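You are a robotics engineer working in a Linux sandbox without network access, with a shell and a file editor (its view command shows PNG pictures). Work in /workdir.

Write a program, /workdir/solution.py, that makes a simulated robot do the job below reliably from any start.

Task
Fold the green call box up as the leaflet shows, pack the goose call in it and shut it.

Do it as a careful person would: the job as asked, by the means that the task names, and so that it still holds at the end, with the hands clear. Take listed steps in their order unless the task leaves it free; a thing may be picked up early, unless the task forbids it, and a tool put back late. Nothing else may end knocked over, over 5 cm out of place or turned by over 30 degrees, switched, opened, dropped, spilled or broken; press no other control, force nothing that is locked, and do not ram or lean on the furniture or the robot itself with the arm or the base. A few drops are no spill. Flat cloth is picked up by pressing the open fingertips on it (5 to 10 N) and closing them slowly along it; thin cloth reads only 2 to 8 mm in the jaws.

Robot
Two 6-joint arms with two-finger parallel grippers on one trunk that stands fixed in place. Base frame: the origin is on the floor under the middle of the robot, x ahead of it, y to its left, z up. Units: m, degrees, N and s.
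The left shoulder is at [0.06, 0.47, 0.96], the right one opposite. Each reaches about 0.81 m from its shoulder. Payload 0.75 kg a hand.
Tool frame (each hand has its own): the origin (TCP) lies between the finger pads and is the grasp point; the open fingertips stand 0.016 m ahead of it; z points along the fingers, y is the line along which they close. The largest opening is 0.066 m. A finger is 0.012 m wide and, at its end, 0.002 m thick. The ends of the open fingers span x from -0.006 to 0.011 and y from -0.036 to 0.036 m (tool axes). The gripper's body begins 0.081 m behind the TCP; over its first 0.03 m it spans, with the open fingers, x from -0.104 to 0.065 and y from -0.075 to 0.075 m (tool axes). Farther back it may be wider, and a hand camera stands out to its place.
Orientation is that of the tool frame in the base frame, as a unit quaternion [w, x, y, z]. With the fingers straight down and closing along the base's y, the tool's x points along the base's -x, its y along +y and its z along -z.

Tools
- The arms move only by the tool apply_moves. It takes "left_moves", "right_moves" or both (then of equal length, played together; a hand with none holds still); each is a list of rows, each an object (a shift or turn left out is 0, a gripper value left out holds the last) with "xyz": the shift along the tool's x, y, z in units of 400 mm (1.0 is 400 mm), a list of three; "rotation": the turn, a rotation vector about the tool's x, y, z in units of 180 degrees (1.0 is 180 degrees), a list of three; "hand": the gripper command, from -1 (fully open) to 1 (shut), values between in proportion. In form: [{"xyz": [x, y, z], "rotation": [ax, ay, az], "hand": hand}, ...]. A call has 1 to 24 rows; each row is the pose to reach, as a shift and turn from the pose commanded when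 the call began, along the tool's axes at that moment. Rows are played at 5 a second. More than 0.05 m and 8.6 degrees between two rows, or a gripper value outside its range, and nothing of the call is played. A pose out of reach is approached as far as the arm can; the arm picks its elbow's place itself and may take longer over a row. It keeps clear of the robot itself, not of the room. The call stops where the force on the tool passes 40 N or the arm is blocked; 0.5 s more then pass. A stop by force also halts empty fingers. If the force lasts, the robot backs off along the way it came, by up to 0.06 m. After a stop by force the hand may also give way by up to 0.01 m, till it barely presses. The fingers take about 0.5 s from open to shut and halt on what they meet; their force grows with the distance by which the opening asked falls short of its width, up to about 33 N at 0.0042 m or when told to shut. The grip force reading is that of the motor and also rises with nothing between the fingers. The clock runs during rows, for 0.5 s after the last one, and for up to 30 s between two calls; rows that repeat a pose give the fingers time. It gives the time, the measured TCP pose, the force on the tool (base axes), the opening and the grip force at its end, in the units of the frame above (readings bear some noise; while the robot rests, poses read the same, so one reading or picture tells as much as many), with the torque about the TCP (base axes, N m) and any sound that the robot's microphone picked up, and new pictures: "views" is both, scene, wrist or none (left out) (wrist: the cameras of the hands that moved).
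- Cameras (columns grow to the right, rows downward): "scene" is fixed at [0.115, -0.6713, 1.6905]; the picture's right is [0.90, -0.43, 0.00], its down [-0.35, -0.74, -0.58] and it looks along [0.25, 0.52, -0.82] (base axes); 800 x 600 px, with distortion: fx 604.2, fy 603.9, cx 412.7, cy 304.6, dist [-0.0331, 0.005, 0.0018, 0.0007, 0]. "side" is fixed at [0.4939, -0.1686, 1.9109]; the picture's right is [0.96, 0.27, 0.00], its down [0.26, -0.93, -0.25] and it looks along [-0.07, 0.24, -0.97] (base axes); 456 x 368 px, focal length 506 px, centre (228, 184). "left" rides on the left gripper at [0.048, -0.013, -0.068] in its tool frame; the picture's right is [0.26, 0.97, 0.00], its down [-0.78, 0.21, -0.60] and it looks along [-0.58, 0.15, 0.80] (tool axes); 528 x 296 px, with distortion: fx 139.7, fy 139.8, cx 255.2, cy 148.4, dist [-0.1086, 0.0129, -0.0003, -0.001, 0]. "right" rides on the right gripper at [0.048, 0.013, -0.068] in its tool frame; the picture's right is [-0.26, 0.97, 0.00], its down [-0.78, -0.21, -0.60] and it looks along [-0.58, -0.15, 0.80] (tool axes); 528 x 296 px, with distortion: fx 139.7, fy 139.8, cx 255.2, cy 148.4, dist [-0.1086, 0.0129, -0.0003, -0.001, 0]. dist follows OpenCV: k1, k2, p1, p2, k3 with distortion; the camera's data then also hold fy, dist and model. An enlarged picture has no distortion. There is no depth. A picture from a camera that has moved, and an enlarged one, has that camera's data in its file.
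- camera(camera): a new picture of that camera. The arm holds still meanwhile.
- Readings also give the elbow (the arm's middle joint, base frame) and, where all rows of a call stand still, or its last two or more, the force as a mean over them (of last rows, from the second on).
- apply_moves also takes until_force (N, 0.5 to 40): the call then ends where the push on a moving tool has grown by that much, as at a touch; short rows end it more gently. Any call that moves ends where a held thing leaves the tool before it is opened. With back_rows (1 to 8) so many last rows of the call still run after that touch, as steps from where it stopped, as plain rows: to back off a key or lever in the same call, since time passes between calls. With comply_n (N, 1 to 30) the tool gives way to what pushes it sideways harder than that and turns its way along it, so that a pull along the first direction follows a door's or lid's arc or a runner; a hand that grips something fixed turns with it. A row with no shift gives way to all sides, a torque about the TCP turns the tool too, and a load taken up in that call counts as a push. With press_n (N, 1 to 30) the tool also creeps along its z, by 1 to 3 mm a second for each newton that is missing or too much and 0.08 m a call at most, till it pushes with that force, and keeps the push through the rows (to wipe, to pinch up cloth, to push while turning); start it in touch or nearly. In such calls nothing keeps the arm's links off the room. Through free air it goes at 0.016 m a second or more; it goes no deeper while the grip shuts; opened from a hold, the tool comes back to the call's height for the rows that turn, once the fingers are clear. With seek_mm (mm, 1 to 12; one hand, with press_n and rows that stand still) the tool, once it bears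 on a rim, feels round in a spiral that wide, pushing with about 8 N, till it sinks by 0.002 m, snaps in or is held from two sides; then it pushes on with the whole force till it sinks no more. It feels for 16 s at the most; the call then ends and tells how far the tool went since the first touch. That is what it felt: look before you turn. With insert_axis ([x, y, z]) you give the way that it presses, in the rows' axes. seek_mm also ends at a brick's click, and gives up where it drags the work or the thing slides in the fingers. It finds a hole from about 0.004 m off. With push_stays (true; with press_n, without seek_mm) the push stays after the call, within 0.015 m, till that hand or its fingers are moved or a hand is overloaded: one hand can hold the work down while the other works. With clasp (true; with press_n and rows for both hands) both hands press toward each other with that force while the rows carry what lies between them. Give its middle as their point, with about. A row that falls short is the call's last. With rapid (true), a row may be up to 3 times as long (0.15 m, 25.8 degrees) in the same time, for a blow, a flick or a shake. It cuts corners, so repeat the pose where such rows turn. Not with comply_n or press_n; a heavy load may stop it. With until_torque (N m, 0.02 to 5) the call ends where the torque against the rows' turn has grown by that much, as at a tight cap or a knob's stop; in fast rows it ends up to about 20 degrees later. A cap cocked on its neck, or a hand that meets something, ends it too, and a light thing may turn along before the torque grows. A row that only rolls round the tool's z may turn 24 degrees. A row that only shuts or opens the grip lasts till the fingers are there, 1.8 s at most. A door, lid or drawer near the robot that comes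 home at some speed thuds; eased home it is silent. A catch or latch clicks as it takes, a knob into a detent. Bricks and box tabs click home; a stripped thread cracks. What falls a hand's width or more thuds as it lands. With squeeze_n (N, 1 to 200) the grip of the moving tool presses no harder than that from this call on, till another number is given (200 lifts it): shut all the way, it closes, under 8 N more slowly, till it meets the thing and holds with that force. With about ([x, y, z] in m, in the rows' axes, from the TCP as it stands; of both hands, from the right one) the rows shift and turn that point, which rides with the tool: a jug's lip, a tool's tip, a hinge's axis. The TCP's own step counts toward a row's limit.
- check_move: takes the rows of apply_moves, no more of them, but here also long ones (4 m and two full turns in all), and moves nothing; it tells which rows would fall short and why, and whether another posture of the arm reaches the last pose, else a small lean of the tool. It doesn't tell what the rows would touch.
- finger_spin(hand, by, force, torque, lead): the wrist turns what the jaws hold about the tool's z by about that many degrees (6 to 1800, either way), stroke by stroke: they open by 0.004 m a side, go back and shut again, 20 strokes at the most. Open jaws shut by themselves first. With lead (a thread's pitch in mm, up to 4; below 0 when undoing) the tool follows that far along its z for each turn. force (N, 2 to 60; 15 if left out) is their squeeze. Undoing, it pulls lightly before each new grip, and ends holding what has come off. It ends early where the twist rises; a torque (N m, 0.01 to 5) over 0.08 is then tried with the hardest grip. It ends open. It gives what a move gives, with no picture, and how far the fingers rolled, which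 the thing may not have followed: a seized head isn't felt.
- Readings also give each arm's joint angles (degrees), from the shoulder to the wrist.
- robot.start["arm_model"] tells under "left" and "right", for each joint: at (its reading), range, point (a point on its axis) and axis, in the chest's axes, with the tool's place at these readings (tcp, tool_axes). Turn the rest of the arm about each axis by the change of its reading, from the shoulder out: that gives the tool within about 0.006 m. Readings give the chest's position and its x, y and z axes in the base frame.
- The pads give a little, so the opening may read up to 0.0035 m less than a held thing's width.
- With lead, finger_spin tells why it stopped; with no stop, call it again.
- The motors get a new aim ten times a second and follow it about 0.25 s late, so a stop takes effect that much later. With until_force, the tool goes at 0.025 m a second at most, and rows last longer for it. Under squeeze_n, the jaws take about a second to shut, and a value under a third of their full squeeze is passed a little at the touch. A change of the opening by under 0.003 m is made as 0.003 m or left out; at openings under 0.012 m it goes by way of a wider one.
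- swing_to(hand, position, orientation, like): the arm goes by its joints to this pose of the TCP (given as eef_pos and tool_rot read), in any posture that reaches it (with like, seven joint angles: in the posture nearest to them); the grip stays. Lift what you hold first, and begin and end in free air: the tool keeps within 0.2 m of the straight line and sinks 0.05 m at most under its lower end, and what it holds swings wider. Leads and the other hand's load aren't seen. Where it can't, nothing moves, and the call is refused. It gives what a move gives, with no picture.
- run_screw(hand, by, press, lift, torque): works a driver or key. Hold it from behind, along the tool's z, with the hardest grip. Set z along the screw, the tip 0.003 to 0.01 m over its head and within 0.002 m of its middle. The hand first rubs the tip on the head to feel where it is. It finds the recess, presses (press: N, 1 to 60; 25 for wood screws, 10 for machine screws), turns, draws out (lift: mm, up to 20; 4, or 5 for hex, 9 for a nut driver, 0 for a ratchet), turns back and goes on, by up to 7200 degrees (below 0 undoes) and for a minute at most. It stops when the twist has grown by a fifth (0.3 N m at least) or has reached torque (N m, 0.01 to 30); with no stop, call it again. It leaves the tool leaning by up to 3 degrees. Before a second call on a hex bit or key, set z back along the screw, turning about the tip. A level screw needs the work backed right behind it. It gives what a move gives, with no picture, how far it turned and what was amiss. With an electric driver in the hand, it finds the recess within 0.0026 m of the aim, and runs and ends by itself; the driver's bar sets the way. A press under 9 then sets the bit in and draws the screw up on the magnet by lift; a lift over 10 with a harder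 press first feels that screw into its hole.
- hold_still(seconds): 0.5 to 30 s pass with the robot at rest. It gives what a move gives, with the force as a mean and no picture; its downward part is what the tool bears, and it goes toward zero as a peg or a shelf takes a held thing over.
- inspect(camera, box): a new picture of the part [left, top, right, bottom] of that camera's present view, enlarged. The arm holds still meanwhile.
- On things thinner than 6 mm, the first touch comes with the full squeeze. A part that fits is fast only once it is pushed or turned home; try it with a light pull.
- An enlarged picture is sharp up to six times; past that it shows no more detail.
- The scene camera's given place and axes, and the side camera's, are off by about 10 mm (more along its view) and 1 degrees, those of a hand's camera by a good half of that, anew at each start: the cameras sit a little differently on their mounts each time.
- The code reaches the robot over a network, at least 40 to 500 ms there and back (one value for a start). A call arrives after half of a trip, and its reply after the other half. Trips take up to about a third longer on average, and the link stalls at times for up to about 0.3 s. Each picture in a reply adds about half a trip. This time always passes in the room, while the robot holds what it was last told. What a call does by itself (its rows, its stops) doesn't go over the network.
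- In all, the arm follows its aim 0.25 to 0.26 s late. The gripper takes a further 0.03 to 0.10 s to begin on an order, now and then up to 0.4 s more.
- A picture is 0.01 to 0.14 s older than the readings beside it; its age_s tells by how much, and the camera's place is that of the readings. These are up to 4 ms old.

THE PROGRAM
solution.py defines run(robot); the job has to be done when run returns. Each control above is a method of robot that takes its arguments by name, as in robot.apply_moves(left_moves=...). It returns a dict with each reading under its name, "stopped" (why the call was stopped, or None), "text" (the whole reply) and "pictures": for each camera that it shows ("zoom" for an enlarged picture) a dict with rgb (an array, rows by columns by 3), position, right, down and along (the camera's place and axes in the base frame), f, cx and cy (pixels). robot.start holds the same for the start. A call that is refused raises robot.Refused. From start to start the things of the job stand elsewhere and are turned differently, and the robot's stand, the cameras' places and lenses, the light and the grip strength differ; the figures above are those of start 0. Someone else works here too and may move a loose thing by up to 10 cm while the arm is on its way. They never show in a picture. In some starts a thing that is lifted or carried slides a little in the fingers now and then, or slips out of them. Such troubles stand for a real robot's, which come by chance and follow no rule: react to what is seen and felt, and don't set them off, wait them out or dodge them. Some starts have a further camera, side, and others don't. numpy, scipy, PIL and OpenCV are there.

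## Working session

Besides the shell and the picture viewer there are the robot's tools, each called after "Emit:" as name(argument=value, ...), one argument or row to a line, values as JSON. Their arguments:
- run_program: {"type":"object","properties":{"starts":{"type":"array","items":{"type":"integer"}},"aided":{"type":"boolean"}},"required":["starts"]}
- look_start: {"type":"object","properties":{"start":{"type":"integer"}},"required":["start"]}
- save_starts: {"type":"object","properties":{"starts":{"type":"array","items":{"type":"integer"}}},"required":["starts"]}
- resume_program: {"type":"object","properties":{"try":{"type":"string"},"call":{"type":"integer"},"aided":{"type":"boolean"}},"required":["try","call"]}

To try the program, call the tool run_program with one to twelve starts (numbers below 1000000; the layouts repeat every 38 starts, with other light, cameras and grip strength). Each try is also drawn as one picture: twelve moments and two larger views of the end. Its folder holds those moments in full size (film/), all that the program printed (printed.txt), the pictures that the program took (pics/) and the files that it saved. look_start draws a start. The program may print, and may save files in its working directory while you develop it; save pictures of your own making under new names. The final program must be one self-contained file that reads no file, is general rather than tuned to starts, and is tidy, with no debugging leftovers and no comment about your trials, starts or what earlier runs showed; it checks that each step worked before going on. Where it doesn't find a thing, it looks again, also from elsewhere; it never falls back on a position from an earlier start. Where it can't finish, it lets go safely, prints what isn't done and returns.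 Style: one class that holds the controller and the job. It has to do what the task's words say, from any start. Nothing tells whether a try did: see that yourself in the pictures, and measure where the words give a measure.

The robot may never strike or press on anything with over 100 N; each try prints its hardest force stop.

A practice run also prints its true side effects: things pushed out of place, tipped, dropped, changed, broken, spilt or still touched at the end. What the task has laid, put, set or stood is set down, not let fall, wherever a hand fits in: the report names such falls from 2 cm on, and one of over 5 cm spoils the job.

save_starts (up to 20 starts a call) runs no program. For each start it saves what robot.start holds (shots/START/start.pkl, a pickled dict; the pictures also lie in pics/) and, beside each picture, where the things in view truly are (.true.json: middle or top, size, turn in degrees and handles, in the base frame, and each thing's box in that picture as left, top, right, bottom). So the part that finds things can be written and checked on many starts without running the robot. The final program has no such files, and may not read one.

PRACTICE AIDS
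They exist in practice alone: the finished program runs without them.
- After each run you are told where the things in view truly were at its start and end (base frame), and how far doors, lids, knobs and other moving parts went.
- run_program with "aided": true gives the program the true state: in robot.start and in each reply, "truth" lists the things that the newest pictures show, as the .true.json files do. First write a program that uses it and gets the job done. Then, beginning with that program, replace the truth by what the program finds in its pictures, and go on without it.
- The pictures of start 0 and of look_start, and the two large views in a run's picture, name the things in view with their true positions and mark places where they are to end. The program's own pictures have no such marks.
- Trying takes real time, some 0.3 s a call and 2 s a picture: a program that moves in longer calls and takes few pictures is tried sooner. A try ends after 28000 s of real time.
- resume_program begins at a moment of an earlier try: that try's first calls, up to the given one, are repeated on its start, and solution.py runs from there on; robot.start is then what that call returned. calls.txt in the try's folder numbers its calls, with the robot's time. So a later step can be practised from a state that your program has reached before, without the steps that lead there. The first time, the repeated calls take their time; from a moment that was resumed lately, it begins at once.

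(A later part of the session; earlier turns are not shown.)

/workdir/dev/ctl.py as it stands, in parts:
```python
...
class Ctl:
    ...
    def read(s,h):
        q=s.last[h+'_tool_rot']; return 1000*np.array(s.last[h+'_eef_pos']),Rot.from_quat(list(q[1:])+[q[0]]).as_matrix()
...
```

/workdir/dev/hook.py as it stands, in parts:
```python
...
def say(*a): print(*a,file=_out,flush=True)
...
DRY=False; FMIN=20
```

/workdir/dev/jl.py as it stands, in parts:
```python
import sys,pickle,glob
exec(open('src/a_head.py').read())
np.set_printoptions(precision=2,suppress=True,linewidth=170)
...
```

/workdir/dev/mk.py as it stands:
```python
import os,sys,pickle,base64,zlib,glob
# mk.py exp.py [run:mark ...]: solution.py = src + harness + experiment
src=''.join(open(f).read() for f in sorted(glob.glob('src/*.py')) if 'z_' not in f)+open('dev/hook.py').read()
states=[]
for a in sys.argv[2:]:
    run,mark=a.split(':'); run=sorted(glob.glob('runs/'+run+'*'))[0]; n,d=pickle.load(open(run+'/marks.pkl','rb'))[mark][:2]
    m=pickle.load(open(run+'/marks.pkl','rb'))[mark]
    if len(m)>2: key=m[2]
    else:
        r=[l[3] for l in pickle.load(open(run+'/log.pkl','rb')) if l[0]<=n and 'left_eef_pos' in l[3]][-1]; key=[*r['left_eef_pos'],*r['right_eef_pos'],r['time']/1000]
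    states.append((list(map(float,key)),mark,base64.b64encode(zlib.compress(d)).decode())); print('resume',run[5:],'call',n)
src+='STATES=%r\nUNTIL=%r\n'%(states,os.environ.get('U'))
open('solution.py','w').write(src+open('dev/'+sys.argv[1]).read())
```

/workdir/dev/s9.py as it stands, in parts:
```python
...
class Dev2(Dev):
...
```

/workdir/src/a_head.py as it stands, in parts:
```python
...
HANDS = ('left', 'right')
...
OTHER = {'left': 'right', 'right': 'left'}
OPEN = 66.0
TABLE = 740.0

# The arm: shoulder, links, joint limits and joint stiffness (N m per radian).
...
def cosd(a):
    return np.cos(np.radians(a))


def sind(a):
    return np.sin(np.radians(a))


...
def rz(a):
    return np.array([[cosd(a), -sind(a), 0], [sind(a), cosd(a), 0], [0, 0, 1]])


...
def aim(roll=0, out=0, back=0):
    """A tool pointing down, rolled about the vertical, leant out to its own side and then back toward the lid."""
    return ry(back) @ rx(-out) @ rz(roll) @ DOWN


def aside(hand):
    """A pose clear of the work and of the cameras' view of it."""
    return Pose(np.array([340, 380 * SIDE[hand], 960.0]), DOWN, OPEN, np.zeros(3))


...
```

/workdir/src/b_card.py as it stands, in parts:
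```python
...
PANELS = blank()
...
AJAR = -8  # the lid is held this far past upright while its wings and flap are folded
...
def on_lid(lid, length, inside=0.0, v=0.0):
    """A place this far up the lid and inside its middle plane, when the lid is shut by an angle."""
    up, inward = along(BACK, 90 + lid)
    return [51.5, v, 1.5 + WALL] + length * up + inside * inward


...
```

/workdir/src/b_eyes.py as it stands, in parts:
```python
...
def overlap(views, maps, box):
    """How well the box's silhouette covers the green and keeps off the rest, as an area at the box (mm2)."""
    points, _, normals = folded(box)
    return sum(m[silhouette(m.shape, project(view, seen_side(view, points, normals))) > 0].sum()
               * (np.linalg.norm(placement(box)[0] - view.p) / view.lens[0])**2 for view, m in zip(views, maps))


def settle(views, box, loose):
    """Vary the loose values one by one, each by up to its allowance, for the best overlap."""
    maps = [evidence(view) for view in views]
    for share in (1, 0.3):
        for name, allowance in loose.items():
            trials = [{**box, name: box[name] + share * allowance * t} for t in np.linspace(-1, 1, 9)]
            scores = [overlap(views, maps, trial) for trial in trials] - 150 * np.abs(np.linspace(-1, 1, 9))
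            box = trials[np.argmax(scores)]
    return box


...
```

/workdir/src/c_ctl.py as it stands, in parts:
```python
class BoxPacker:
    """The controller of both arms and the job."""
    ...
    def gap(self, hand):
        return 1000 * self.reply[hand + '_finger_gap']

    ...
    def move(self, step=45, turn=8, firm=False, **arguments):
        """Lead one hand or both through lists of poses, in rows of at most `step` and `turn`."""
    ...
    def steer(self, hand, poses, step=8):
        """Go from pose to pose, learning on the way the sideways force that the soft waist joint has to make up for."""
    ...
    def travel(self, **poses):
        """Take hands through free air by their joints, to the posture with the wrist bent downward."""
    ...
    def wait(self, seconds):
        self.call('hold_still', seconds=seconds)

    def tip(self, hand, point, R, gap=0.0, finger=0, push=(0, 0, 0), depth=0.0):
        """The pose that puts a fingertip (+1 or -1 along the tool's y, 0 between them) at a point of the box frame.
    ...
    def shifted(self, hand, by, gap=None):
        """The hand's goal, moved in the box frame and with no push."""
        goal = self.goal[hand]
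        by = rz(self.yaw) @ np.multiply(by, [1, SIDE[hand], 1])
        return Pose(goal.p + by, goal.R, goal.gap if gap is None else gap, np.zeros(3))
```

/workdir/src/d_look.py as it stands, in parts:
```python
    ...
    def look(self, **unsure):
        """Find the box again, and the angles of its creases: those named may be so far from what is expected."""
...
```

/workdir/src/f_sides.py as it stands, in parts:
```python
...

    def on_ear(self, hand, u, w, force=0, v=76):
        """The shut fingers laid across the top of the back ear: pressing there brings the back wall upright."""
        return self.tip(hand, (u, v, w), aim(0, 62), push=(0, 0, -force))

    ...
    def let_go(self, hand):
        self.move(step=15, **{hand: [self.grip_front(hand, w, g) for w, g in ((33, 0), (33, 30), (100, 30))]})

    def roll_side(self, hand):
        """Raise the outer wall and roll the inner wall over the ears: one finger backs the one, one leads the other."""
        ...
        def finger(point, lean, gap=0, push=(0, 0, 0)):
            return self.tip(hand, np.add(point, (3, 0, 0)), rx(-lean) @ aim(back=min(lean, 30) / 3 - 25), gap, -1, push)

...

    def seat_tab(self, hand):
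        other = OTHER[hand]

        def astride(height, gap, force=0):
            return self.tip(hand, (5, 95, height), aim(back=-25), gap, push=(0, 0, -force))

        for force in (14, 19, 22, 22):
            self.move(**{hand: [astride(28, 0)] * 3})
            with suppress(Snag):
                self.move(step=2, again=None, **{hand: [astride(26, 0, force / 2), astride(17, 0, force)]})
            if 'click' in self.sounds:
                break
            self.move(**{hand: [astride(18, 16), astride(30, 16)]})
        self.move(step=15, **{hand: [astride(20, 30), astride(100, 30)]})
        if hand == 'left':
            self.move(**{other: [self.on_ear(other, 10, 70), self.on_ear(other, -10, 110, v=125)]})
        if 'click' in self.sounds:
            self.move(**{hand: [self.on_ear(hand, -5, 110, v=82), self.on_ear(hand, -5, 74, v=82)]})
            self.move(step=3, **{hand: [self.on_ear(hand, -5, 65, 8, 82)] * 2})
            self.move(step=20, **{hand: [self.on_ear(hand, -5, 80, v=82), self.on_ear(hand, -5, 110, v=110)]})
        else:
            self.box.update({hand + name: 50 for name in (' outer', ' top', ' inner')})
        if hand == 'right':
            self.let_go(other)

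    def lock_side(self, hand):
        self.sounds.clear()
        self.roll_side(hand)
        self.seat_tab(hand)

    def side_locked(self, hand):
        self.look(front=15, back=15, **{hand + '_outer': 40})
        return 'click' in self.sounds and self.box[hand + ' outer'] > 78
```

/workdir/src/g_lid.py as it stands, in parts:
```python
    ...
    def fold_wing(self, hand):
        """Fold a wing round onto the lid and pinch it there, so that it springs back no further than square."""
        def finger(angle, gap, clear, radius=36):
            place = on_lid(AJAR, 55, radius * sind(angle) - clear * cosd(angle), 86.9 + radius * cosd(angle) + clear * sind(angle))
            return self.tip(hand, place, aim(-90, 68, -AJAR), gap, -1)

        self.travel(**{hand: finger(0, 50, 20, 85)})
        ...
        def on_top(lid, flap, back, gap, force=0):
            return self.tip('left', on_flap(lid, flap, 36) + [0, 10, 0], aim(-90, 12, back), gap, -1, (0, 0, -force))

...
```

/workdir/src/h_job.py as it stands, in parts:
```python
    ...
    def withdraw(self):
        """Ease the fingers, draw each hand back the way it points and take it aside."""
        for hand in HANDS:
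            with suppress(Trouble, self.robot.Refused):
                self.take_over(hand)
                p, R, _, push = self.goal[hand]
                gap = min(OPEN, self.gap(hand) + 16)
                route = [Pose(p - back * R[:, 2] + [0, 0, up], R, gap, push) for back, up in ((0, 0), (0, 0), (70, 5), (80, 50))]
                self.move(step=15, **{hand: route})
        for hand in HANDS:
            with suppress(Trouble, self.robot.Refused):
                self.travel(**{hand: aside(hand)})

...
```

View /workdir/out/a.png

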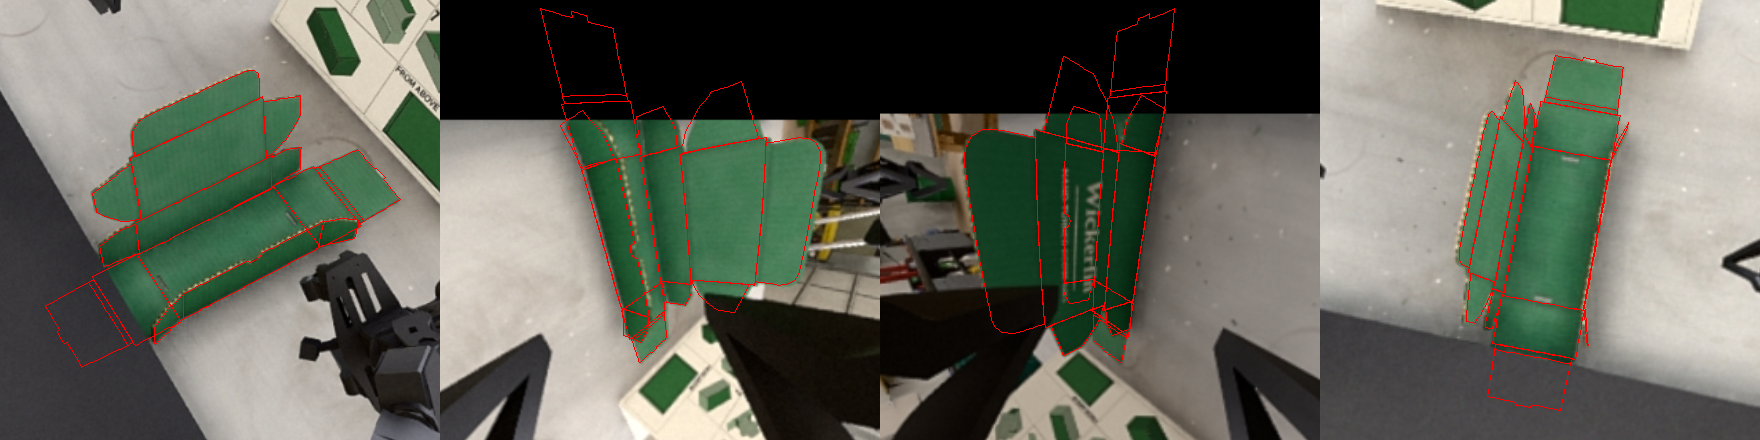

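```bash
cd /workdir && python3 - <<'P'
import re
def sub(f,a,b):
    s=open(f).read(); assert s.count(a)==1,(f,a,s.count(a)); open(f,'w').write(s.replace(a,b))
sub('src/b_eyes.py','''    """Vary the loose values one by one, each by up to its allowance, for the best overlap."""''','''    """Vary the loose values one by one, each by up to its allowance, for the best overlap.

    No crease is tried past square, where its panel would vanish in the silhouette of the others.
    """''')
sub('src/b_eyes.py','''            trials = [{**box, name: box[name] + share * allowance * t} for t in np.linspace(-1, 1, 9)]''','''            most = max(box[name], 90) if name in PANELS else np.inf
            trials = [{**box, name: min(box[name] + share * allowance * t, most)} for t in np.linspace(-1, 1, 9)]''')
s=open('src/f_sides.py').read()
i=s.index('    def seat_tab(self, hand):')
s=s[:i]+'''    def seat_tab(self, hand):
        """Pinch the rolled side shut and ease the grip: the creases then drive the tab into its slot."""
        def astride(height, gap=0, force=0):
            return self.tip(hand, (5, 95, height), aim(back=-25), gap, push=(0, 0, -force))

        self.move(**{hand: [astride(24)] * 4})
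        for height, squeeze in ((23, 20), (22, 13), (21, 9), (19, 6), (17, 4), (15, 2.5)):
            self.move(squeeze_n=squeeze, **{hand: [astride(height, 0, squeeze / 3)] * 4})
        self.move(step=15, squeeze_n=FULL_GRIP, **{hand: [astride(17, 30), astride(17, 30), astride(100, 30)]})
        if hand == 'left':
            self.move(right=[self.on_ear('right', 10, 70), self.on_ear('right', -10, 110, v=125)])

    def press_side(self, hand):
        """Press on top of the rolled side, so that its tab is fully home."""
        self.move(**{hand: [self.on_ear(hand, -5, 110, v=82), self.on_ear(hand, -5, 74, v=82)]})
        for force in (8, 14):
            self.move(step=3, **{hand: [self.on_ear(hand, -5, 65, force, 82)] * 2})
            if 'click' in self.sounds:
                break
        self.move(step=20, **{hand: [self.on_ear(hand, -5, 80, v=82), self.on_ear(hand, -5, 110, v=110)]})

    def lock_side(self, hand):
        if self.box[hand + ' outer'] < 78:
            self.sounds.clear()
            self.roll_side(hand)
            self.seat_tab(hand)
        self.press_side(hand)
        if self.gap('left') < 5 and hand == 'right':
            self.let_go('left')

    def side_locked(self, hand):
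        self.look(front=15, back=15, **{hand + '_outer': 80, hand + '_top': 50, hand + '_inner': 50})
        return 'click' in self.sounds and self.box[hand + ' outer'] > 78
'''
open('src/f_sides.py','w').write(s)
sub('src/a_head.py',"OPEN = 66.0\n","OPEN = 66.0\nFULL_GRIP = 200\n")
sub('src/h_job.py',"self.move(step=15, **{hand: route})","self.move(step=15, squeeze_n=FULL_GRIP, **{hand: route})")
sub('src/g_lid.py','''            return self.tip(hand, place, aim(-90, 68, -AJAR), gap, -1)
''','''            push = [-cosd(angle), -sind(angle), 0] * np.array(force)
            return self.tip(hand, place, aim(-90, 68, -AJAR), gap, -1, push)
''')
sub('src/g_lid.py',"def finger(angle, gap, clear, radius=36):","def finger(angle, gap, clear, radius=36, force=0):")
P
grep -n "def fold_wing" -A20 src/g_lid.py; grep -n "def shut_lid" -A32 src/g_lid.py | tail -18
```

```text
168:    def fold_wing(self, hand):
169-        """Fold a wing round onto the lid and pinch it there, so that it springs back no further than square."""
170-        def finger(angle, gap, clear, radius=36, force=0):
171-            place = on_lid(AJAR, 55, radius * sind(angle) - clear * cosd(angle), 86.9 + radius * cosd(angle) + clear * sind(angle))
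172-            push = [-cosd(angle), -sind(angle), 0] * np.array(force)
173-            return self.tip(hand, place, aim(-90, 68, -AJAR), gap, -1, push)
174-
175-        self.travel(**{hand: finger(0, 50, 20, 85)})
176-        self.move(step=15, **{hand: [finger(0, 50, 20)]})
177-        for stages in (((0, 50, 4), (20, 50, 4), (40, 50, 4), (60, 50, 3)), ((80, 50, 2), (100, 48, 2), (115, 42, 2)),
178-                       ((130, 32, 1.5), (145, 24, 1.5), (160, 16, 1.5))):
179-            self.move(step=10, **{hand: [finger(*stage) for stage in stages]})
180-        self.wait(6)
181-        self.box[hand + ' wing'] = 95
182-        self.move(step=15, **{hand: [finger(140, 40, 3), finger(110, 50, 3), finger(80, 50, 6), finger(30, 50, 10, 90)]})
183-
184-    def fold_lid(self):
185-        self.hold_front('left', (362, 20), 0)
186-        self.hold_lid()
187-        self.leave('left')
188-        self.fold_wing('left')
211-
212-        start = on_top(-15, 55, 5, OPEN)
213-        self.travel(left=start._replace(p=start.p + rz(self.yaw) @ [-25, 30, 35]), right=self.on_ear('right', 0, 85, v=130))
214-        self.move(step=20, left=[start], right=[self.on_ear('right', 0, 72, v=96)])
215-        self.move(step=3, right=[self.on_ear('right', 0, 65, 14, 96)])
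216-        self.steer('left', [on_top(0, 70, 12, 50, 3), tent(15, 80, 16), tent(30, 92, 25), tent(42, 108, 30), tent(52, 116, 30),
217-                            tent(60, 116, 31), tent(68, 112, 32), press(69, -22, 52, 4), press(75, -10, OPEN, 6),
218-                            press(84, -6, OPEN, 8), press(93, -3, OPEN, 11)])
219-        self.wait(10)
220-        self.box.update(lid=91, flap=88)
221-        self.move(step=10, left=[self.shifted('left', (0, 0, 10)), self.shifted('left', (0, 0, 60))],
222-                  right=[self.shifted('right', (0, 0, 10)), self.shifted('right', (0, 40, 40))])
223-        self.travel(**{h: aside(h) for h in HANDS})
224-        self.wait(20)
225-
226-    def lid_shut(self):
227-        self.look(lid=60, left_wing=90, right_wing=90)
228-        return self.box['lid'] > 82 and min(self.box[h + ' wing'] for h in HANDS) > 70
```

```bash
cd /workdir && cat > dev/ed.py <<'P'
def sub(f,a,b):
    f='/workdir/src/'+f; s=open(f).read(); assert s.count(a)==1,(f,a,s.count(a)); open(f,'w').write(s.replace(a,b))
def cut(f,a,b,new):
    f='/workdir/src/'+f; s=open(f).read(); i=s.index(a); j=s.index(b,i) if b else len(s); open(f,'w').write(s[:i]+new+s[j:])
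P
python3 - <<'P'
exec(open('dev/ed.py').read())
sub('f_sides.py','''self.on_ear('right', -10, 110, v=125)])

''','''self.on_ear('right', -10, 110, v=125)])
        else:
            self.let_go('left')

''')
sub('f_sides.py','''        if self.gap('left') < 5 and hand == 'right':
            self.let_go('left')
''','')
cut('f_sides.py','    def side_locked',None,'''    def side_locked(self, hand):
        clicked = 'click' in self.sounds
        self.look(front=15, back=15, **{hand + name: 70 for name in ('_outer', '_top', '_inner')[:1 if clicked else 3]})
        return clicked and self.box[hand + ' outer'] > 78
''')
cut('g_lid.py','        def finger(angle, gap, clear, radius=36','        self.wait(6)','''        def finger(angle, gap, clear, force=0, radius=36):
            inside, out = radius * sind(angle) - clear * cosd(angle), radius * cosd(angle) + clear * sind(angle)
            return self.tip(hand, on_lid(AJAR, 55, inside, 86.9 + out), aim(-90, 68, -AJAR), gap, -1,
                            (-force * cosd(angle), -force * sind(angle), 0))

        self.travel(**{hand: finger(0, 50, 20, radius=85)})
        self.move(step=15, **{hand: [finger(0, 50, 20)]})
        for stages in (((0, 50, 4), (20, 50, 4, 3), (40, 50, 4, 4.5), (60, 50, 3, 5)),
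                       ((80, 50, 2, 5), (100, 48, 2, 3), (115, 42, 2)), ((130, 32, 1.5), (145, 24, 1.5), (160, 16, 1.5))):
            self.move(step=10, **{hand: [finger(*stage) for stage in stages]})
''')
sub('g_lid.py',"finger(30, 50, 10, 90)]","finger(30, 50, 10, radius=90)]")
sub('f_sides.py','''    def on_ear(self, hand, u, w, force=0, v=76):''','''    def on_ear(self, hand, u, w, force=0, v=76, lean=62):''')
sub('f_sides.py',"aim(0, 62), push","aim(0, lean), push")
cut('g_lid.py',"        start = on_top(-15, 55, 5, OPEN)","        self.steer(",'''        def brace(v, w, force=0):
            return self.on_ear('right', 10, w, force, v, 73)

        start = on_top(-15, 55, 5, OPEN)
        self.travel(left=start._replace(p=start.p + rz(self.yaw) @ [-25, 30, 35]), right=brace(130, 90))
        self.move(step=20, left=[start], right=[brace(94, 75)])
        self.move(step=3, right=[brace(94, 66, 12)])
''')
cut('g_lid.py',"        self.wait(10)\n        self.box.update(lid=91","        self.travel(**{h: aside(h) for h in HANDS})\n        self.wait(20)",'''        self.box.update(lid=91, flap=88)
        self.move(step=10, right=[brace(94, 66), brace(104, 76), brace(140, 100)])
        self.wait(8)
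        self.move(step=10, left=[self.shifted('left', (0, 0, 10)), self.shifted('left', (0, 0, 60))])
''')
P
cat >> dev/s9.py <<'P'
def _tab(c,h):
    if DRY or not c.T: return
    o,t,i=(c.T.get('green call box %s %s'%(h,n),{'now':0})['now'] for n in('outer wall','wall top','inner wall')); say('  tab t%.0f i%.0f'%(t,i))
def _press(c,h): _tab(c,h); BoxPacker.press_side(c,h)
Dev2.press_side=_press
P
python3 dev/mk.py s9.py && python3 dev/dry.py 1 | tail -30; cat dev/dry.py | head -50
```

```text
== cal call 22 t=47
== parked call 29 t=64
== loose call 56 t=134
  #64 ['fold_front:902'] {'right table': 3}
== walls call 77 t=206
== faced call 82 t=220
== earsL call 102 t=281
== earsR call 122 t=341
  #135 ['roll_side:1034'] {'left jump': -21}
== sideL call 151 t=396
  #160 ['roll_side:1034'] {'right jump': -21}
== sideR call 176 t=444
  #192 ['bend_flap:1230'] {'left box': 17}
  #195 ['turn:1226'] {'left deck': 7}
== wings call 209 t=523
== packed call 218 t=546
  #220 ['shut_lid:1289'] {'right table': -4}
== shut call 238 t=604
The box is folded, packed and shut.
time 604 calls 238
# dry run of solution.py on a kinematic stand-in: reach, joint limits, clearances to table, deck and the other hand
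import sys,pickle,numpy as np,os
from scipy.spatial import cKDTree
start=pickle.load(open('shots/%s/start.pkl'%(sys.argv[1] if len(sys.argv)>1 else 8),'rb'))
import json; start['truth']=[t for c in start['pictures'] for t in json.load(open('shots/%s/pics/000_%s.true.json'%(sys.argv[1] if len(sys.argv)>1 else 8,c)))['things']]
src=open('solution.py').read(); os.makedirs('/tmp/dry',exist_ok=True); os.chdir('/tmp/dry'); G={}; exec(src,G); G['DRY']=True; G['say']=lambda *a:print(*a) if a[0]=='==' else None
globals().update({k:G[k] for k in 'forward inverse linkage turn_by Rotation LIMITS HANDS Dev'.split()})
def boxpts(x,y,z,d=8):
    g=np.stack(np.meshgrid(*[np.linspace(a,b,max(2,int(abs(b-a)/d)+1)) for a,b in(x,y,z)]),-1).reshape(-1,3); return g
def hand_pts(h,gap):
    P=[boxpts((-20,20),(-75,75),(-70,-95)),boxpts((20,35),(-40,40),(-90,-95)),boxpts((-30,25),(-28,28),(-95,-165)),boxpts((-104,-60),(-22,22),(-92,-130)),boxpts((-60,-30),(-15,15),(-110,-130)),
       boxpts((45,65),np.array([-23,-3])*(1 if h=='left' else -1),(-68,-88)),boxpts((-35,35),(-35,35),(-165,-235),12)]
    F=[]
    for t in np.arange(8,88,6):
        w=min(6+.34*t,27); a=.09*t; b=min(2+.37*t,24)
        for s in(1,-1): F+=[[2.5+x,s*(gap/2+y),16-t] for x in(-w,0,w) for y in(a,b)]
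    return np.vstack(P),np.array(F)
class Fake:
    class Refused(Exception): pass
    def __init__(s):
        s.start=start; s.t=0; s.n=0; s.q={h:np.delete(np.array(start[h+'_joint angles']),2) for h in HANDS}; s.gap={h:66. for h in HANDS}; s.dev=None
    def state(s):
        r=dict(heard='click',stopped=None,text='',time=s.t,pictures={},truth=start['truth'])
        for h in HANDS:
            p,R=forward(h,s.q[h]); x=Rotation.from_matrix(R).as_quat()
            r.update({h+'_eef_pos':p/1000,h+'_tool_rot':[x[3],*x[:3]],h+'_joint angles':np.insert(s.q[h],2,0),h+'_finger_gap':max(s.gap[h],3)/1000,h+'_wrist_force':np.zeros(3),h+'_gripper_force':0})
        return r
    def hold_still(s,seconds): s.t+=seconds; s.n+=1; return s.state()
    def camera(s,**k): s.n+=1; return s.state()
    inspect=swing_to=camera
    def apply_moves(s,**k):
        s.n+=1; rows={h:k[h+'_moves'] for h in HANDS if h+'_moves' in k}; base={h:forward(h,s.q[h]) for h in rows}; worst={}
        def note(key,v,lim):
            if v<lim: worst[key]=min(worst.get(key,1e9),v)
        N=len(next(iter(rows.values())))
        for i in range(N):
            for h in rows:
                r=rows[h][i]; p,R=base[h]; q=inverse(h,p+R@np.array(r['xyz'])*400,R@turn_by(np.array(r['rotation'])*180),s.q[h])
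                if q is None: note(h+' unreachable',0,1); continue
                note(h+' jump',-np.abs(q-s.q[h]).max(),-20); s.q[h]=q; s.gap[h]=33*(1-r['hand'])
                m=np.minimum(q-LIMITS[0],LIMITS[1]-q); note('%s limit j%d'%(h,m.argmin()),m.min(),6); note(h+' singular',abs(q[4]),14)
            W={}
            for h in HANDS:
                q=s.q[h]+s.dev.offset[h]; p,R,pts,_=linkage(h,q); B,F=hand_pts(h,s.gap[h]); B=p+B@R.T; F=p+F@R.T; W[h]=np.vstack([B,F])
                if h in rows:
                    note(h+' table',B[:,2].min()-740,5); X=W[h]; note(h+' deck',np.maximum(X[:,0]-180,X[:,2]-835).min(),15)
            if s.travelling:
                P=G['folded'](s.dev.box)[0]; M=np.array([P[G['OWNER']==k].mean(0) for k in range(len(G['RIMS']))])[G['OWNER']]; P=np.vstack([P+t*(M-P) for t in (0,.2,.4,.6,.8)])
                for h in rows: note(h+' box',cKDTree(P).query(W[h],distance_upper_bound=40)[0].min(),18)
            note('hands',cKDTree(W['left']).query(W['right'],distance_upper_bound=40)[0].min(),22)
```

Emit:
run_program(
  starts=[42,44,46,47],
  aided=true,
)

```text
start 42: the program ran to its end; ended at 670 s after 357 calls; force stops 0; side effects: none; picture: runs/061_start42/film.png
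truly, at the start (base frame, m): green call box middle [0.356, 0.152, 0.741], turned -92.0 degrees; goose call middle [0.413, -0.194, 0.756], turned 89.0 degrees; green call box inside top [0.36, 0.152, 0.743], turned -92.0 degrees; green call box right inner wall middle [0.348, -0.044, 0.741], turned to -0.0 degrees (shut 90.0, open 0.0); green call box right wall top middle [0.349, -0.011, 0.741], turned to -0.0 degrees (shut 90.0, open 0.0); green call box right outer wall middle [0.351, 0.023, 0.741], turned to -0.0 degrees (shut 90.0, open 0.0); green call box right back ear middle [0.432, 0.031, 0.741], turned to 0.0 degrees (shut 90.0, open 0.0); green call box right lid wing middle [0.514, 0.036, 0.741], turned to 0.0 degrees (shut 90.0, open 0.0); green call box right front ear middle [0.271, 0.038, 0.741], turned to -0.0 degrees (shut 90.0, open 0.0); green call box left wall top middle [0.363, 0.315, 0.741], turned to -0.0 degrees (shut 90.0, open 0.0); green call box left outer wall middle [0.362, 0.281, 0.741], turned to -0.0 degrees (shut 90.0, open 0.0); green call box left inner wall middle [0.365, 0.348, 0.741], turned to -0.0 degrees (shut 90.0, open 0.0); green call box left back ear middle [0.442, 0.266, 0.741], turned to 0.0 degrees (shut 90.0, open 0.0); green call box left front ear middle [0.281, 0.273, 0.741], turned to -0.0 degrees (shut 90.0, open 0.0); green call box left lid wing middle [0.523, 0.254, 0.741], turned to 0.0 degrees (shut 90.0, open 0.0); green call box back wall middle [0.438, 0.148, 0.741], turned to -0.0 degrees (shut 90.0, open 0.0)
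truly, at the end (base frame, m): green call box middle [0.401, -0.056, 0.741], turned -101.0 degrees; goose call middle [0.578, -0.285, 0.756], turned 89.0 degrees; green call box inside top [0.405, -0.057, 0.743], turned -101.0 degrees; green call box right inner wall middle [0.365, -0.249, 0.742], turned to 0.5 degrees (shut 90.0, open 0.0); green call box right lid wing middle [0.449, -0.176, 0.851], turned to -0.1 degrees (shut 90.0, open 0.0); green call box right wall top middle [0.371, -0.216, 0.742], turned to 0.9 degrees (shut 90.0, open 0.0); green call box right outer wall middle [0.377, -0.183, 0.742], turned to 0.0 degrees (shut 90.0, open 0.0); green call box right back ear middle [0.417, -0.154, 0.774], turned to 95.5 degrees (shut 90.0, open 0.0); green call box right front ear middle [0.355, -0.139, 0.771], turned to 103.1 degrees (shut 90.0, open 0.0); green call box left inner wall middle [0.431, 0.103, 0.788], turned to 46.1 degrees (shut 90.0, open 0.0); green call box tuck flap middle [0.477, -0.07, 0.927], turned to 11.3 degrees (shut 90.0, open 0.0); green call box left wall top middle [0.43, 0.102, 0.756], turned to 33.9 degrees (shut 90.0, open 0.0); green call box lid middle [0.469, -0.069, 0.851], turned to -0.7 degrees (shut 90.0, open 0.0); green call box left outer wall middle [0.424, 0.07, 0.748], turned to 11.6 degrees (shut 90.0, open 0.0); green call box left lid wing middle [0.49, 0.038, 0.851], turned to -1.3 degrees (shut 90.0, open 0.0); green call box front wall middle [0.35, -0.047, 0.772], turned to 89.2 degrees (shut 90.0, open 0.0)
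truly, parts that move: green call box right inner wall turns from 90 (shut) to 0 (open) degrees: -0 at the start, -0.1 to 0.5 on the way, 0.5 at the end; green call box right wall top turns from 90 (shut) to 0 (open) degrees: -0 at the start, -0.1 to 1.2 on the way, 0.9 at the end; green call box right outer wall turns from 90 (shut) to 0 (open) degrees: -0 at the start, -0 to 12.1 on the way, 0 at the end; green call box right back ear turns from 90 (shut) to 0 (open) degrees: 0 at the start, -6.7 to 160.2 on the way, 95.5 at the end; green call box right lid wing turns from 90 (shut) to 0 (open) degrees: 0 at the start, -1.9 to 0.6 on the way, -0.1 at the end; green call box right front ear turns from 90 (shut) to 0 (open) degrees: -0 at the start, -29.8 to 172 on the way, 103.1 at the end; green call box left wall top turns from 90 (shut) to 0 (open) degrees: -0 at the start, -0 to 110.6 on the way, 33.9 at the end; green call box left outer wall turns from 90 (shut) to 0 (open) degrees: -0 at the start, -1.6 to 90.8 on the way, 11.6 at the end
Not done: lock the left side, lock the right side, fold the wings and the flap, pack the call, shut the lid (three attempts did not do it).

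start 44: the program ran to its end; ended at 650 s after 347 calls; force stops 2, the hardest at 47 N; side effects: none; picture: runs/061_start44/film.png
truly, at the start (base frame, m): green call box middle [0.315, 0.046, 0.741], turned -116.0 degrees; goose call middle [0.402, -0.242, 0.756], turned -56.0 degrees; green call box inside top [0.319, 0.045, 0.743], turned -116.0 degrees; green call box left outer wall middle [0.373, 0.162, 0.741], turned to -0.0 degrees (shut 90.0, open 0.0); green call box left front ear middle [0.295, 0.188, 0.741], turned to -0.0 degrees (shut 90.0, open 0.0); green call box front wall middle [0.242, 0.083, 0.741], turned to 0.0 degrees (shut 90.0, open 0.0); green call box left wall top middle [0.388, 0.192, 0.741], turned to -0.0 degrees (shut 90.0, open 0.0); green call box left back ear middle [0.44, 0.116, 0.741], turned to 0.0 degrees (shut 90.0, open 0.0); green call box back wall middle [0.389, 0.01, 0.741], turned to -0.0 degrees (shut 90.0, open 0.0); green call box right lid wing middle [0.412, -0.124, 0.741], turned to 0.0 degrees (shut 90.0, open 0.0); green call box left inner wall middle [0.402, 0.222, 0.741], turned to -0.0 degrees (shut 90.0, open 0.0); green call box right back ear middle [0.335, -0.095, 0.741], turned to 0.0 degrees (shut 90.0, open 0.0); green call box right inner wall middle [0.228, -0.129, 0.741], turned to -0.0 degrees (shut 90.0, open 0.0); green call box right wall top middle [0.243, -0.099, 0.741], turned to -0.0 degrees (shut 90.0, open 0.0); green call box left lid wing middle [0.509, 0.072, 0.741], turned to 0.0 degrees (shut 90.0, open 0.0); green call box lid middle [0.461, -0.026, 0.741], turned to -0.0 degrees (shut 90.0, open 0.0)
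truly, at the end (base frame, m): green call box middle [0.408, -0.002, 0.741], turned -101.0 degrees; goose call middle [0.581, -0.272, 0.756], turned -90.0 degrees; green call box inside top [0.412, -0.003, 0.743], turned -101.0 degrees; green call box right inner wall middle [0.369, -0.194, 0.743], turned to 0.5 degrees (shut 90.0, open 0.0); green call box right lid wing middle [0.454, -0.123, 0.851], turned to 0.2 degrees (shut 90.0, open 0.0); green call box right wall top middle [0.376, -0.162, 0.742], turned to 1.0 degrees (shut 90.0, open 0.0); green call box left wall top middle [0.436, 0.14, 0.785], turned to 31.3 degrees (shut 90.0, open 0.0); green call box left inner wall middle [0.432, 0.12, 0.808], turned to 66.1 degrees (shut 90.0, open 0.0); green call box right outer wall middle [0.382, -0.128, 0.742], turned to 0.6 degrees (shut 90.0, open 0.0); green call box left outer wall middle [0.432, 0.117, 0.762], turned to 41.3 degrees (shut 90.0, open 0.0); green call box right back ear middle [0.422, -0.099, 0.773], turned to 96.3 degrees (shut 90.0, open 0.0); green call box left lid wing middle [0.498, 0.091, 0.851], turned to -1.3 degrees (shut 90.0, open 0.0); green call box right front ear middle [0.36, -0.087, 0.771], turned to 94.5 degrees (shut 90.0, open 0.0); green call box left front ear middle [0.396, 0.092, 0.771], turned to 102.5 degrees (shut 90.0, open 0.0); green call box left back ear middle [0.458, 0.083, 0.773], turned to 95.3 degrees (shut 90.0, open 0.0); green call box tuck flap middle [0.49, -0.018, 0.926], turned to 1.8 degrees (shut 90.0, open 0.0)
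truly, parts that move: green call box left outer wall turns from 90 (shut) to 0 (open) degrees: -0 at the start, -0 to 90.8 on the way, 41.3 at the end; green call box left front ear turns from 90 (shut) to 0 (open) degrees: -0 at the start, -27.8 to 172 on the way, 102.5 at the end; green call box front wall turns from 90 (shut) to 0 (open) degrees: 0 at the start, 0 to 148.2 on the way, 88.9 at the end; green call box left wall top turns from 90 (shut) to 0 (open) degrees: -0 at the start, -0.1 to 75.5 on the way, 31.3 at the end; green call box left back ear turns from 90 (shut) to 0 (open) degrees: 0 at the start, -19.9 to 160.3 on the way, 95.3 at the end; green call box back wall turns from 90 (shut) to 0 (open) degrees: -0 at the start, -0 to 144.8 on the way, 82.2 at the end; green call box right lid wing turns from 90 (shut) to 0 (open) degrees: 0 at the start, 0 to 0.2 on the way, 0.2 at the end; green call box left inner wall turns from 90 (shut) to 0 (open) degrees: -0 at the start, -0.1 to 111.7 on the way, 66.1 at the end
Not done: lock the left side, lock the right side, fold the wings and the flap, pack the call, shut the lid (three attempts did not do it).

start 46: the program ran to its end; ended at 686 s after 310 calls; force stops 6, the hardest at 45 N; side effects: none; picture: runs/061_start46/film.png
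truly, at the start (base frame, m): green call box middle [0.348, 0.035, 0.741], turned -90.0 degrees; goose call middle [0.434, -0.28, 0.756], turned -23.0 degrees; green call box inside top [0.352, 0.035, 0.743], turned -90.0 degrees; green call box right inner wall middle [0.347, -0.161, 0.741], turned to -0.0 degrees (shut 90.0, open 0.0); green call box right wall top middle [0.347, -0.128, 0.741], turned to -0.0 degrees (shut 90.0, open 0.0); green call box right outer wall middle [0.347, -0.094, 0.741], turned to -0.0 degrees (shut 90.0, open 0.0); green call box right front ear middle [0.267, -0.082, 0.741], turned to -0.0 degrees (shut 90.0, open 0.0); green call box front wall middle [0.266, 0.035, 0.741], turned to 0.0 degrees (shut 90.0, open 0.0); green call box right back ear middle [0.428, -0.083, 0.741], turned to 0.0 degrees (shut 90.0, open 0.0); green call box left front ear middle [0.267, 0.153, 0.741], turned to -0.0 degrees (shut 90.0, open 0.0); green call box left outer wall middle [0.348, 0.164, 0.741], turned to -0.0 degrees (shut 90.0, open 0.0); green call box left wall top middle [0.348, 0.198, 0.741], turned to -0.0 degrees (shut 90.0, open 0.0); green call box back wall middle [0.43, 0.035, 0.741], turned to -0.0 degrees (shut 90.0, open 0.0); green call box left inner wall middle [0.348, 0.231, 0.741], turned to -0.0 degrees (shut 90.0, open 0.0); green call box right lid wing middle [0.51, -0.075, 0.741], turned to 0.0 degrees (shut 90.0, open 0.0); green call box left back ear middle [0.428, 0.152, 0.741], turned to 0.0 degrees (shut 90.0, open 0.0)
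truly, at the end (base frame, m): green call box middle [0.412, -0.031, 0.741], turned -103.0 degrees; goose call middle [0.58, -0.263, 0.756], turned -90.0 degrees; green call box inside top [0.416, -0.032, 0.743], turned -103.0 degrees; green call box right inner wall middle [0.367, -0.222, 0.743], turned to 0.6 degrees (shut 90.0, open 0.0); green call box right lid wing middle [0.448, -0.152, 0.852], turned to 0.1 degrees (shut 90.0, open 0.0); green call box right wall top middle [0.375, -0.19, 0.742], turned to 1.0 degrees (shut 90.0, open 0.0); green call box right outer wall middle [0.382, -0.157, 0.742], turned to 0.2 degrees (shut 90.0, open 0.0); green call box right front ear middle [0.362, -0.119, 0.77], turned to 83.5 degrees (shut 90.0, open 0.0); green call box right back ear middle [0.421, -0.129, 0.772], turned to 95.2 degrees (shut 90.0, open 0.0); green call box left wall top middle [0.444, 0.101, 0.793], turned to 35.2 degrees (shut 90.0, open 0.0); green call box left inner wall middle [0.437, 0.076, 0.809], turned to 66.8 degrees (shut 90.0, open 0.0); green call box tuck flap middle [0.484, -0.048, 0.928], turned to 0.2 degrees (shut 90.0, open 0.0); green call box left outer wall middle [0.439, 0.083, 0.766], turned to 51.8 degrees (shut 90.0, open 0.0); green call box left lid wing middle [0.499, 0.061, 0.852], turned to -1.3 degrees (shut 90.0, open 0.0); green call box left front ear middle [0.404, 0.063, 0.77], turned to 103.1 degrees (shut 90.0, open 0.0); green call box lid middle [0.474, -0.046, 0.852], turned to -3.5 degrees (shut 90.0, open 0.0)
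truly, parts that move: green call box right inner wall turns from 90 (shut) to 0 (open) degrees: -0 at the start, -0.1 to 0.6 on the way, 0.6 at the end; green call box right wall top turns from 90 (shut) to 0 (open) degrees: -0 at the start, -0.1 to 1.1 on the way, 1 at the end; green call box right outer wall turns from 90 (shut) to 0 (open) degrees: -0 at the start, -0 to 12.8 on the way, 0.2 at the end; green call box right front ear turns from 90 (shut) to 0 (open) degrees: -0 at the start, -35.7 to 172 on the way, 83.5 at the end; green call box front wall turns from 90 (shut) to 0 (open) degrees: 0 at the start, 0 to 150.2 on the way, 90.2 at the end; green call box right back ear turns from 90 (shut) to 0 (open) degrees: 0 at the start, -20 to 159.6 on the way, 95.2 at the end; green call box left front ear turns from 90 (shut) to 0 (open) degrees: -0 at the start, -35.7 to 172 on the way, 103.1 at the end; green call box left outer wall turns from 90 (shut) to 0 (open) degrees: -0 at the start, -0 to 90.8 on the way, 51.8 at the end
Not done: lock the left side, lock the right side, fold the wings and the flap, pack the call, shut the lid (three attempts did not do it).

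start 47: the program ran to its end; ended at 611 s after 341 calls; force stops 5, the hardest at 55 N; side effects: none; picture: runs/061_start47/film.png
truly, at the start (base frame, m): green call box middle [0.337, 0.189, 0.741], turned -90.0 degrees; goose call middle [0.398, -0.058, 0.756], turned 23.0 degrees; green call box inside top [0.341, 0.189, 0.743], turned -90.0 degrees; green call box right inner wall middle [0.337, -0.007, 0.741], turned to -0.0 degrees (shut 90.0, open 0.0); green call box right wall top middle [0.337, 0.026, 0.741], turned to -0.0 degrees (shut 90.0, open 0.0); green call box right outer wall middle [0.337, 0.06, 0.741], turned to -0.0 degrees (shut 90.0, open 0.0); green call box right back ear middle [0.418, 0.072, 0.741], turned to 0.0 degrees (shut 90.0, open 0.0); green call box right front ear middle [0.257, 0.072, 0.741], turned to -0.0 degrees (shut 90.0, open 0.0); green call box right lid wing middle [0.5, 0.08, 0.741], turned to 0.0 degrees (shut 90.0, open 0.0); green call box left back ear middle [0.418, 0.307, 0.741], turned to 0.0 degrees (shut 90.0, open 0.0); green call box left wall top middle [0.337, 0.352, 0.741], turned to -0.0 degrees (shut 90.0, open 0.0); green call box left lid wing middle [0.5, 0.299, 0.741], turned to 0.0 degrees (shut 90.0, open 0.0); green call box left inner wall middle [0.337, 0.385, 0.741], turned to -0.0 degrees (shut 90.0, open 0.0); green call box left outer wall middle [0.337, 0.318, 0.741], turned to -0.0 degrees (shut 90.0, open 0.0); green call box back wall middle [0.419, 0.189, 0.741], turned to -0.0 degrees (shut 90.0, open 0.0); green call box front wall middle [0.256, 0.189, 0.741], turned to 0.0 degrees (shut 90.0, open 0.0)
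truly, at the end (base frame, m): green call box middle [0.398, -0.005, 0.741], turned -105.0 degrees; goose call middle [0.575, -0.27, 0.756], turned 90.0 degrees; green call box inside top [0.402, -0.006, 0.743], turned -105.0 degrees; green call box right inner wall middle [0.347, -0.194, 0.743], turned to 0.2 degrees (shut 90.0, open 0.0); green call box right lid wing middle [0.43, -0.126, 0.852], turned to 0.0 degrees (shut 90.0, open 0.0); green call box right wall top middle [0.356, -0.162, 0.742], turned to 0.9 degrees (shut 90.0, open 0.0); green call box left wall top middle [0.433, 0.127, 0.793], turned to 40.4 degrees (shut 90.0, open 0.0); green call box right outer wall middle [0.365, -0.129, 0.742], turned to 0.5 degrees (shut 90.0, open 0.0); green call box left inner wall middle [0.426, 0.099, 0.805], turned to 70.7 degrees (shut 90.0, open 0.0); green call box right back ear middle [0.404, -0.102, 0.772], turned to 96.9 degrees (shut 90.0, open 0.0); green call box right front ear middle [0.346, -0.085, 0.771], turned to 99.9 degrees (shut 90.0, open 0.0); green call box left outer wall middle [0.428, 0.109, 0.766], turned to 51.9 degrees (shut 90.0, open 0.0); green call box left front ear middle [0.394, 0.095, 0.771], turned to 90.0 degrees (shut 90.0, open 0.0); green call box left lid wing middle [0.487, 0.085, 0.852], turned to -1.3 degrees (shut 90.0, open 0.0); green call box left back ear middle [0.452, 0.079, 0.772], turned to 91.0 degrees (shut 90.0, open 0.0); green call box tuck flap middle [0.466, -0.023, 0.928], turned to 4.6 degrees (shut 90.0, open 0.0)
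truly, parts that move: green call box right inner wall turns from 90 (shut) to 0 (open) degrees: -0 at the start, -0 to 0.2 on the way, 0.2 at the end; green call box right wall top turns from 90 (shut) to 0 (open) degrees: -0 at the start, -0 to 0.9 on the way, 0.9 at the end; green call box right outer wall turns from 90 (shut) to 0 (open) degrees: -0 at the start, -0.1 to 12.7 on the way, 0.5 at the end; green call box right back ear turns from 90 (shut) to 0 (open) degrees: 0 at the start, -21.7 to 162.5 on the way, 96.9 at the end; green call box right front ear turns from 90 (shut) to 0 (open) degrees: -0 at the start, -27.8 to 172 on the way, 99.9 at the end; green call box right lid wing turns from 90 (shut) to 0 (open) degrees: 0 at the start, 0 to 0.1 on the way, 0 at the end; green call box left back ear turns from 90 (shut) to 0 (open) degrees: 0 at the start, -21.7 to 162.9 on the way, 91 at the end; green call box left wall top turns from 90 (shut) to 0 (open) degrees: -0 at the start, -0.1 to 74.7 on the way, 40.4 at the end
Not done: lock the left side, lock the right side, fold the wings and the flap, pack the call, shut the lid (three attempts did not do it).
```

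```bash
cd /workdir && dev/sum.sh 061
```

```text
runs/061_start42
  cal 44 box=(356,152,741,-2) call=(413,-194,756,89)
  parked 54 call=(578,-285,756,89)
  loose 167 box=(342,54,741,91) F=11 Lid=8 LOOKOFF8 LOOKOFF8 LOOKOFF8 LOOKOFF7 LOOKOFF7 LOOKOFF8 LOOKOFF7 LOOKOFF8 LOOKOFF7 LOOKOFF7 LOOKOFF6
  walls 192 box=(345,55,741,91) F=89 B=81 Lid=-2 T=12 Rfe=-14 Lfe=-14 bears 4.8 look0.78 LOOKOFF6
  faced 201 box=(389,-7,741,0) look0.77 LOOKOFF8
  earsL 225 F=72 B=66 Lfe=103 Lbe=88 LOOKOFF8
  earsR 249 box=(388,-7,741,0) B=70 Rfe=103 Rbe=96 LOOKOFF7
  failedsideL 283 box=(407,-11,741,-13) Lo=52 F=89 B=82 Rfe=95 Lfe=89 Li=38 Lt=56 tab t56 i38 look0.84{'lefttop':(43,56,6),'leftinner':(55,38,9)} LOOKOFF7 FAILED-sideL
  failedsideL 317 box=(393,-15,741,-10) Lo=15 Rfe=103 Lfe=98 Li=26 Lt=60 tab t60 i26 look0.83{'lefttop':(71,60,5),'leftinner':(13,26,5)} LOOKOFF7 FAILED-sideL
  failedsideL 351 box=(401,-56,741,-11) B=93 Lfe=103 Li=46 Lt=34 tab t60 i23 look0.79{'front':(102,89,1),'back':(79,93,1),'lefttop':(58,34,6),'leftinner':(21,46,6)} LOOKOFF7 FAILED-sideL
  END B=81 WITHDRAW
Not done: lock the left side, lock the right side, fold the wings and the flap, pack the call, shut the lid (three attempts did not do it).
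runs/061_start44
  cal 44 box=(315,46,741,-26) call=(402,-242,756,-56)
  parked 54 call=(581,-272,756,-90)
  loose 149 box=(342,65,742,90) F=25 Lid=12
  walls 174 box=(343,64,741,90) F=89 B=85 Lid=-5 Lfe=-13 Rfe=-13 Rbe=-8 Lbe=-8 bears 2.4
  faced 183 box=(387,-2,741,1)
  earsL 207 box=(386,-3,741,1) F=74 B=70 Lfe=103 Lbe=96
  earsR 231 box=(386,-2,741,1) Rfe=103 Rbe=96
  failedsideL 265 box=(408,-3,741,-9) F=88 B=86 Lfe=90 Rfe=98 Rbe=90 Li=66 Lo=52 Lt=41 tab t41 i66 look0.95{'lefttop':(77,41,11),'leftinner':(32,66,15)} FAILED-sideL
  failedsideL 307 box=(417,-29,741,-15) B=91 Lfe=103 Rfe=94 Rbe=96 Lt=31 #281stop #287stop tab t31 i66 look1.00{'leftinner':(84,66,6)} FAILED-sideL
  failedsideL 341 box=(408,-2,741,-11) B=82 Lo=41 tab t31 i66 FAILED-sideL
  END  WITHDRAW
Not done: lock the left side, lock the right side, fold the wings and the flap, pack the call, shut the lid (three attempts did not do it).
runs/061_start46
  cal 44 box=(348,35,741,0) call=(434,-280,756,-23)
  parked 54 call=(580,-263,756,-90)
  loose 113 box=(343,53,742,94) F=26 Lid=12
  walls 141 box=(345,52,741,95) F=90 B=85 Lid=-5 Lfe=-18 Rfe=-18 Lbe=-8 Rbe=-8 bears 3.2 #122stop look0.83{'front':(76,90,1)}
  faced 150 box=(387,-3,741,1) look0.86
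  earsL 174 F=73 B=71 Lfe=103 Lbe=95
  earsR 198 box=(386,-3,741,1) Rfe=103 Rbe=95
  failedsideL 232 box=(407,-4,741,-9) F=89 B=86 Lfe=90 Li=67 Lo=52 Lt=40 tab t40 i67 look0.84{'lefttop':(59,40,6),'leftinner':(56,67,9)} FAILED-sideL
  failedsideL 271 box=(414,-34,741,-13) Lfe=99 Rfe=90 Lt=35 #248stop #254stop #258stop WITHDRAW look0.81{'lefttop':(64,35,5),'leftinner':(51,67,7),'rightfrontear':(113,90,4)} FAILED-sideL
  failedsideL 304 box=(412,-31,741,-13) Lfe=103 Rfe=84 #287stop #291stop WITHDRAW look0.92{'lefttop':(67,35,5),'leftinner':(46,67,5),'rightfrontear':(113,84,4)} FAILED-sideL
  END  WITHDRAW
Not done: lock the left side, lock the right side, fold the wings and the flap, pack the call, shut the lid (three attempts did not do it).
runs/061_start47
  cal 44 box=(337,189,741,0) call=(398,-58,756,23)
  parked 54 call=(575,-270,756,90)
  failedwalls 78 box=(278,154,742,42) LOOKOFF9 #62stop #65stop WITHDRAW LOOKOFF8 FAILED-walls
  loose 149 box=(333,58,742,94) F=27 Lid=12 LOOKOFF8 LOOKOFF7 LOOKOFF8 LOOKOFF7 LOOKOFF7 LOOKOFF8 LOOKOFF7
  walls 177 box=(335,60,741,95) F=89 B=86 Lid=-5 T=5 Lfe=-13 Rfe=-13 Lbe=-9 Rbe=-9 bears 3.2 #158stop LOOKOFF7
  faced 186 box=(378,-1,741,0) LOOKOFF7
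  earsL 210 box=(380,-3,741,-2) F=74 B=70 Lfe=103 Lbe=97 LOOKOFF8
  earsR 234 Rfe=103 Rbe=97 LOOKOFF7
  failedsideL 268 box=(400,-2,741,-10) Lo=52 F=88 B=86 Lfe=90 Lbe=91 Rbe=90 Li=66 Lt=40 tab t40 i66 look0.93{'lefttop':(74,40,11),'leftinner':(37,66,14)} LOOKOFF8 FAILED-sideL
  failedsideL 301 box=(398,-13,741,-14) Lfe=96 Lbe=95 Rbe=97 #284stop #288stop WITHDRAW LOOKOFF6 FAILED-sideL
  failedsideL 335 box=(398,-5,741,-15) B=92 Lfe=90 Lbe=91 Li=71 tab t40 i71 look0.99{'lefttop':(21,40,5),'leftinner':(85,71,6)} LOOKOFF7 FAILED-sideL
  END  WITHDRAW
Not done: lock the left side, lock the right side, fold the wings and the flap, pack the call, shut the lid (three attempts did not do it).
```

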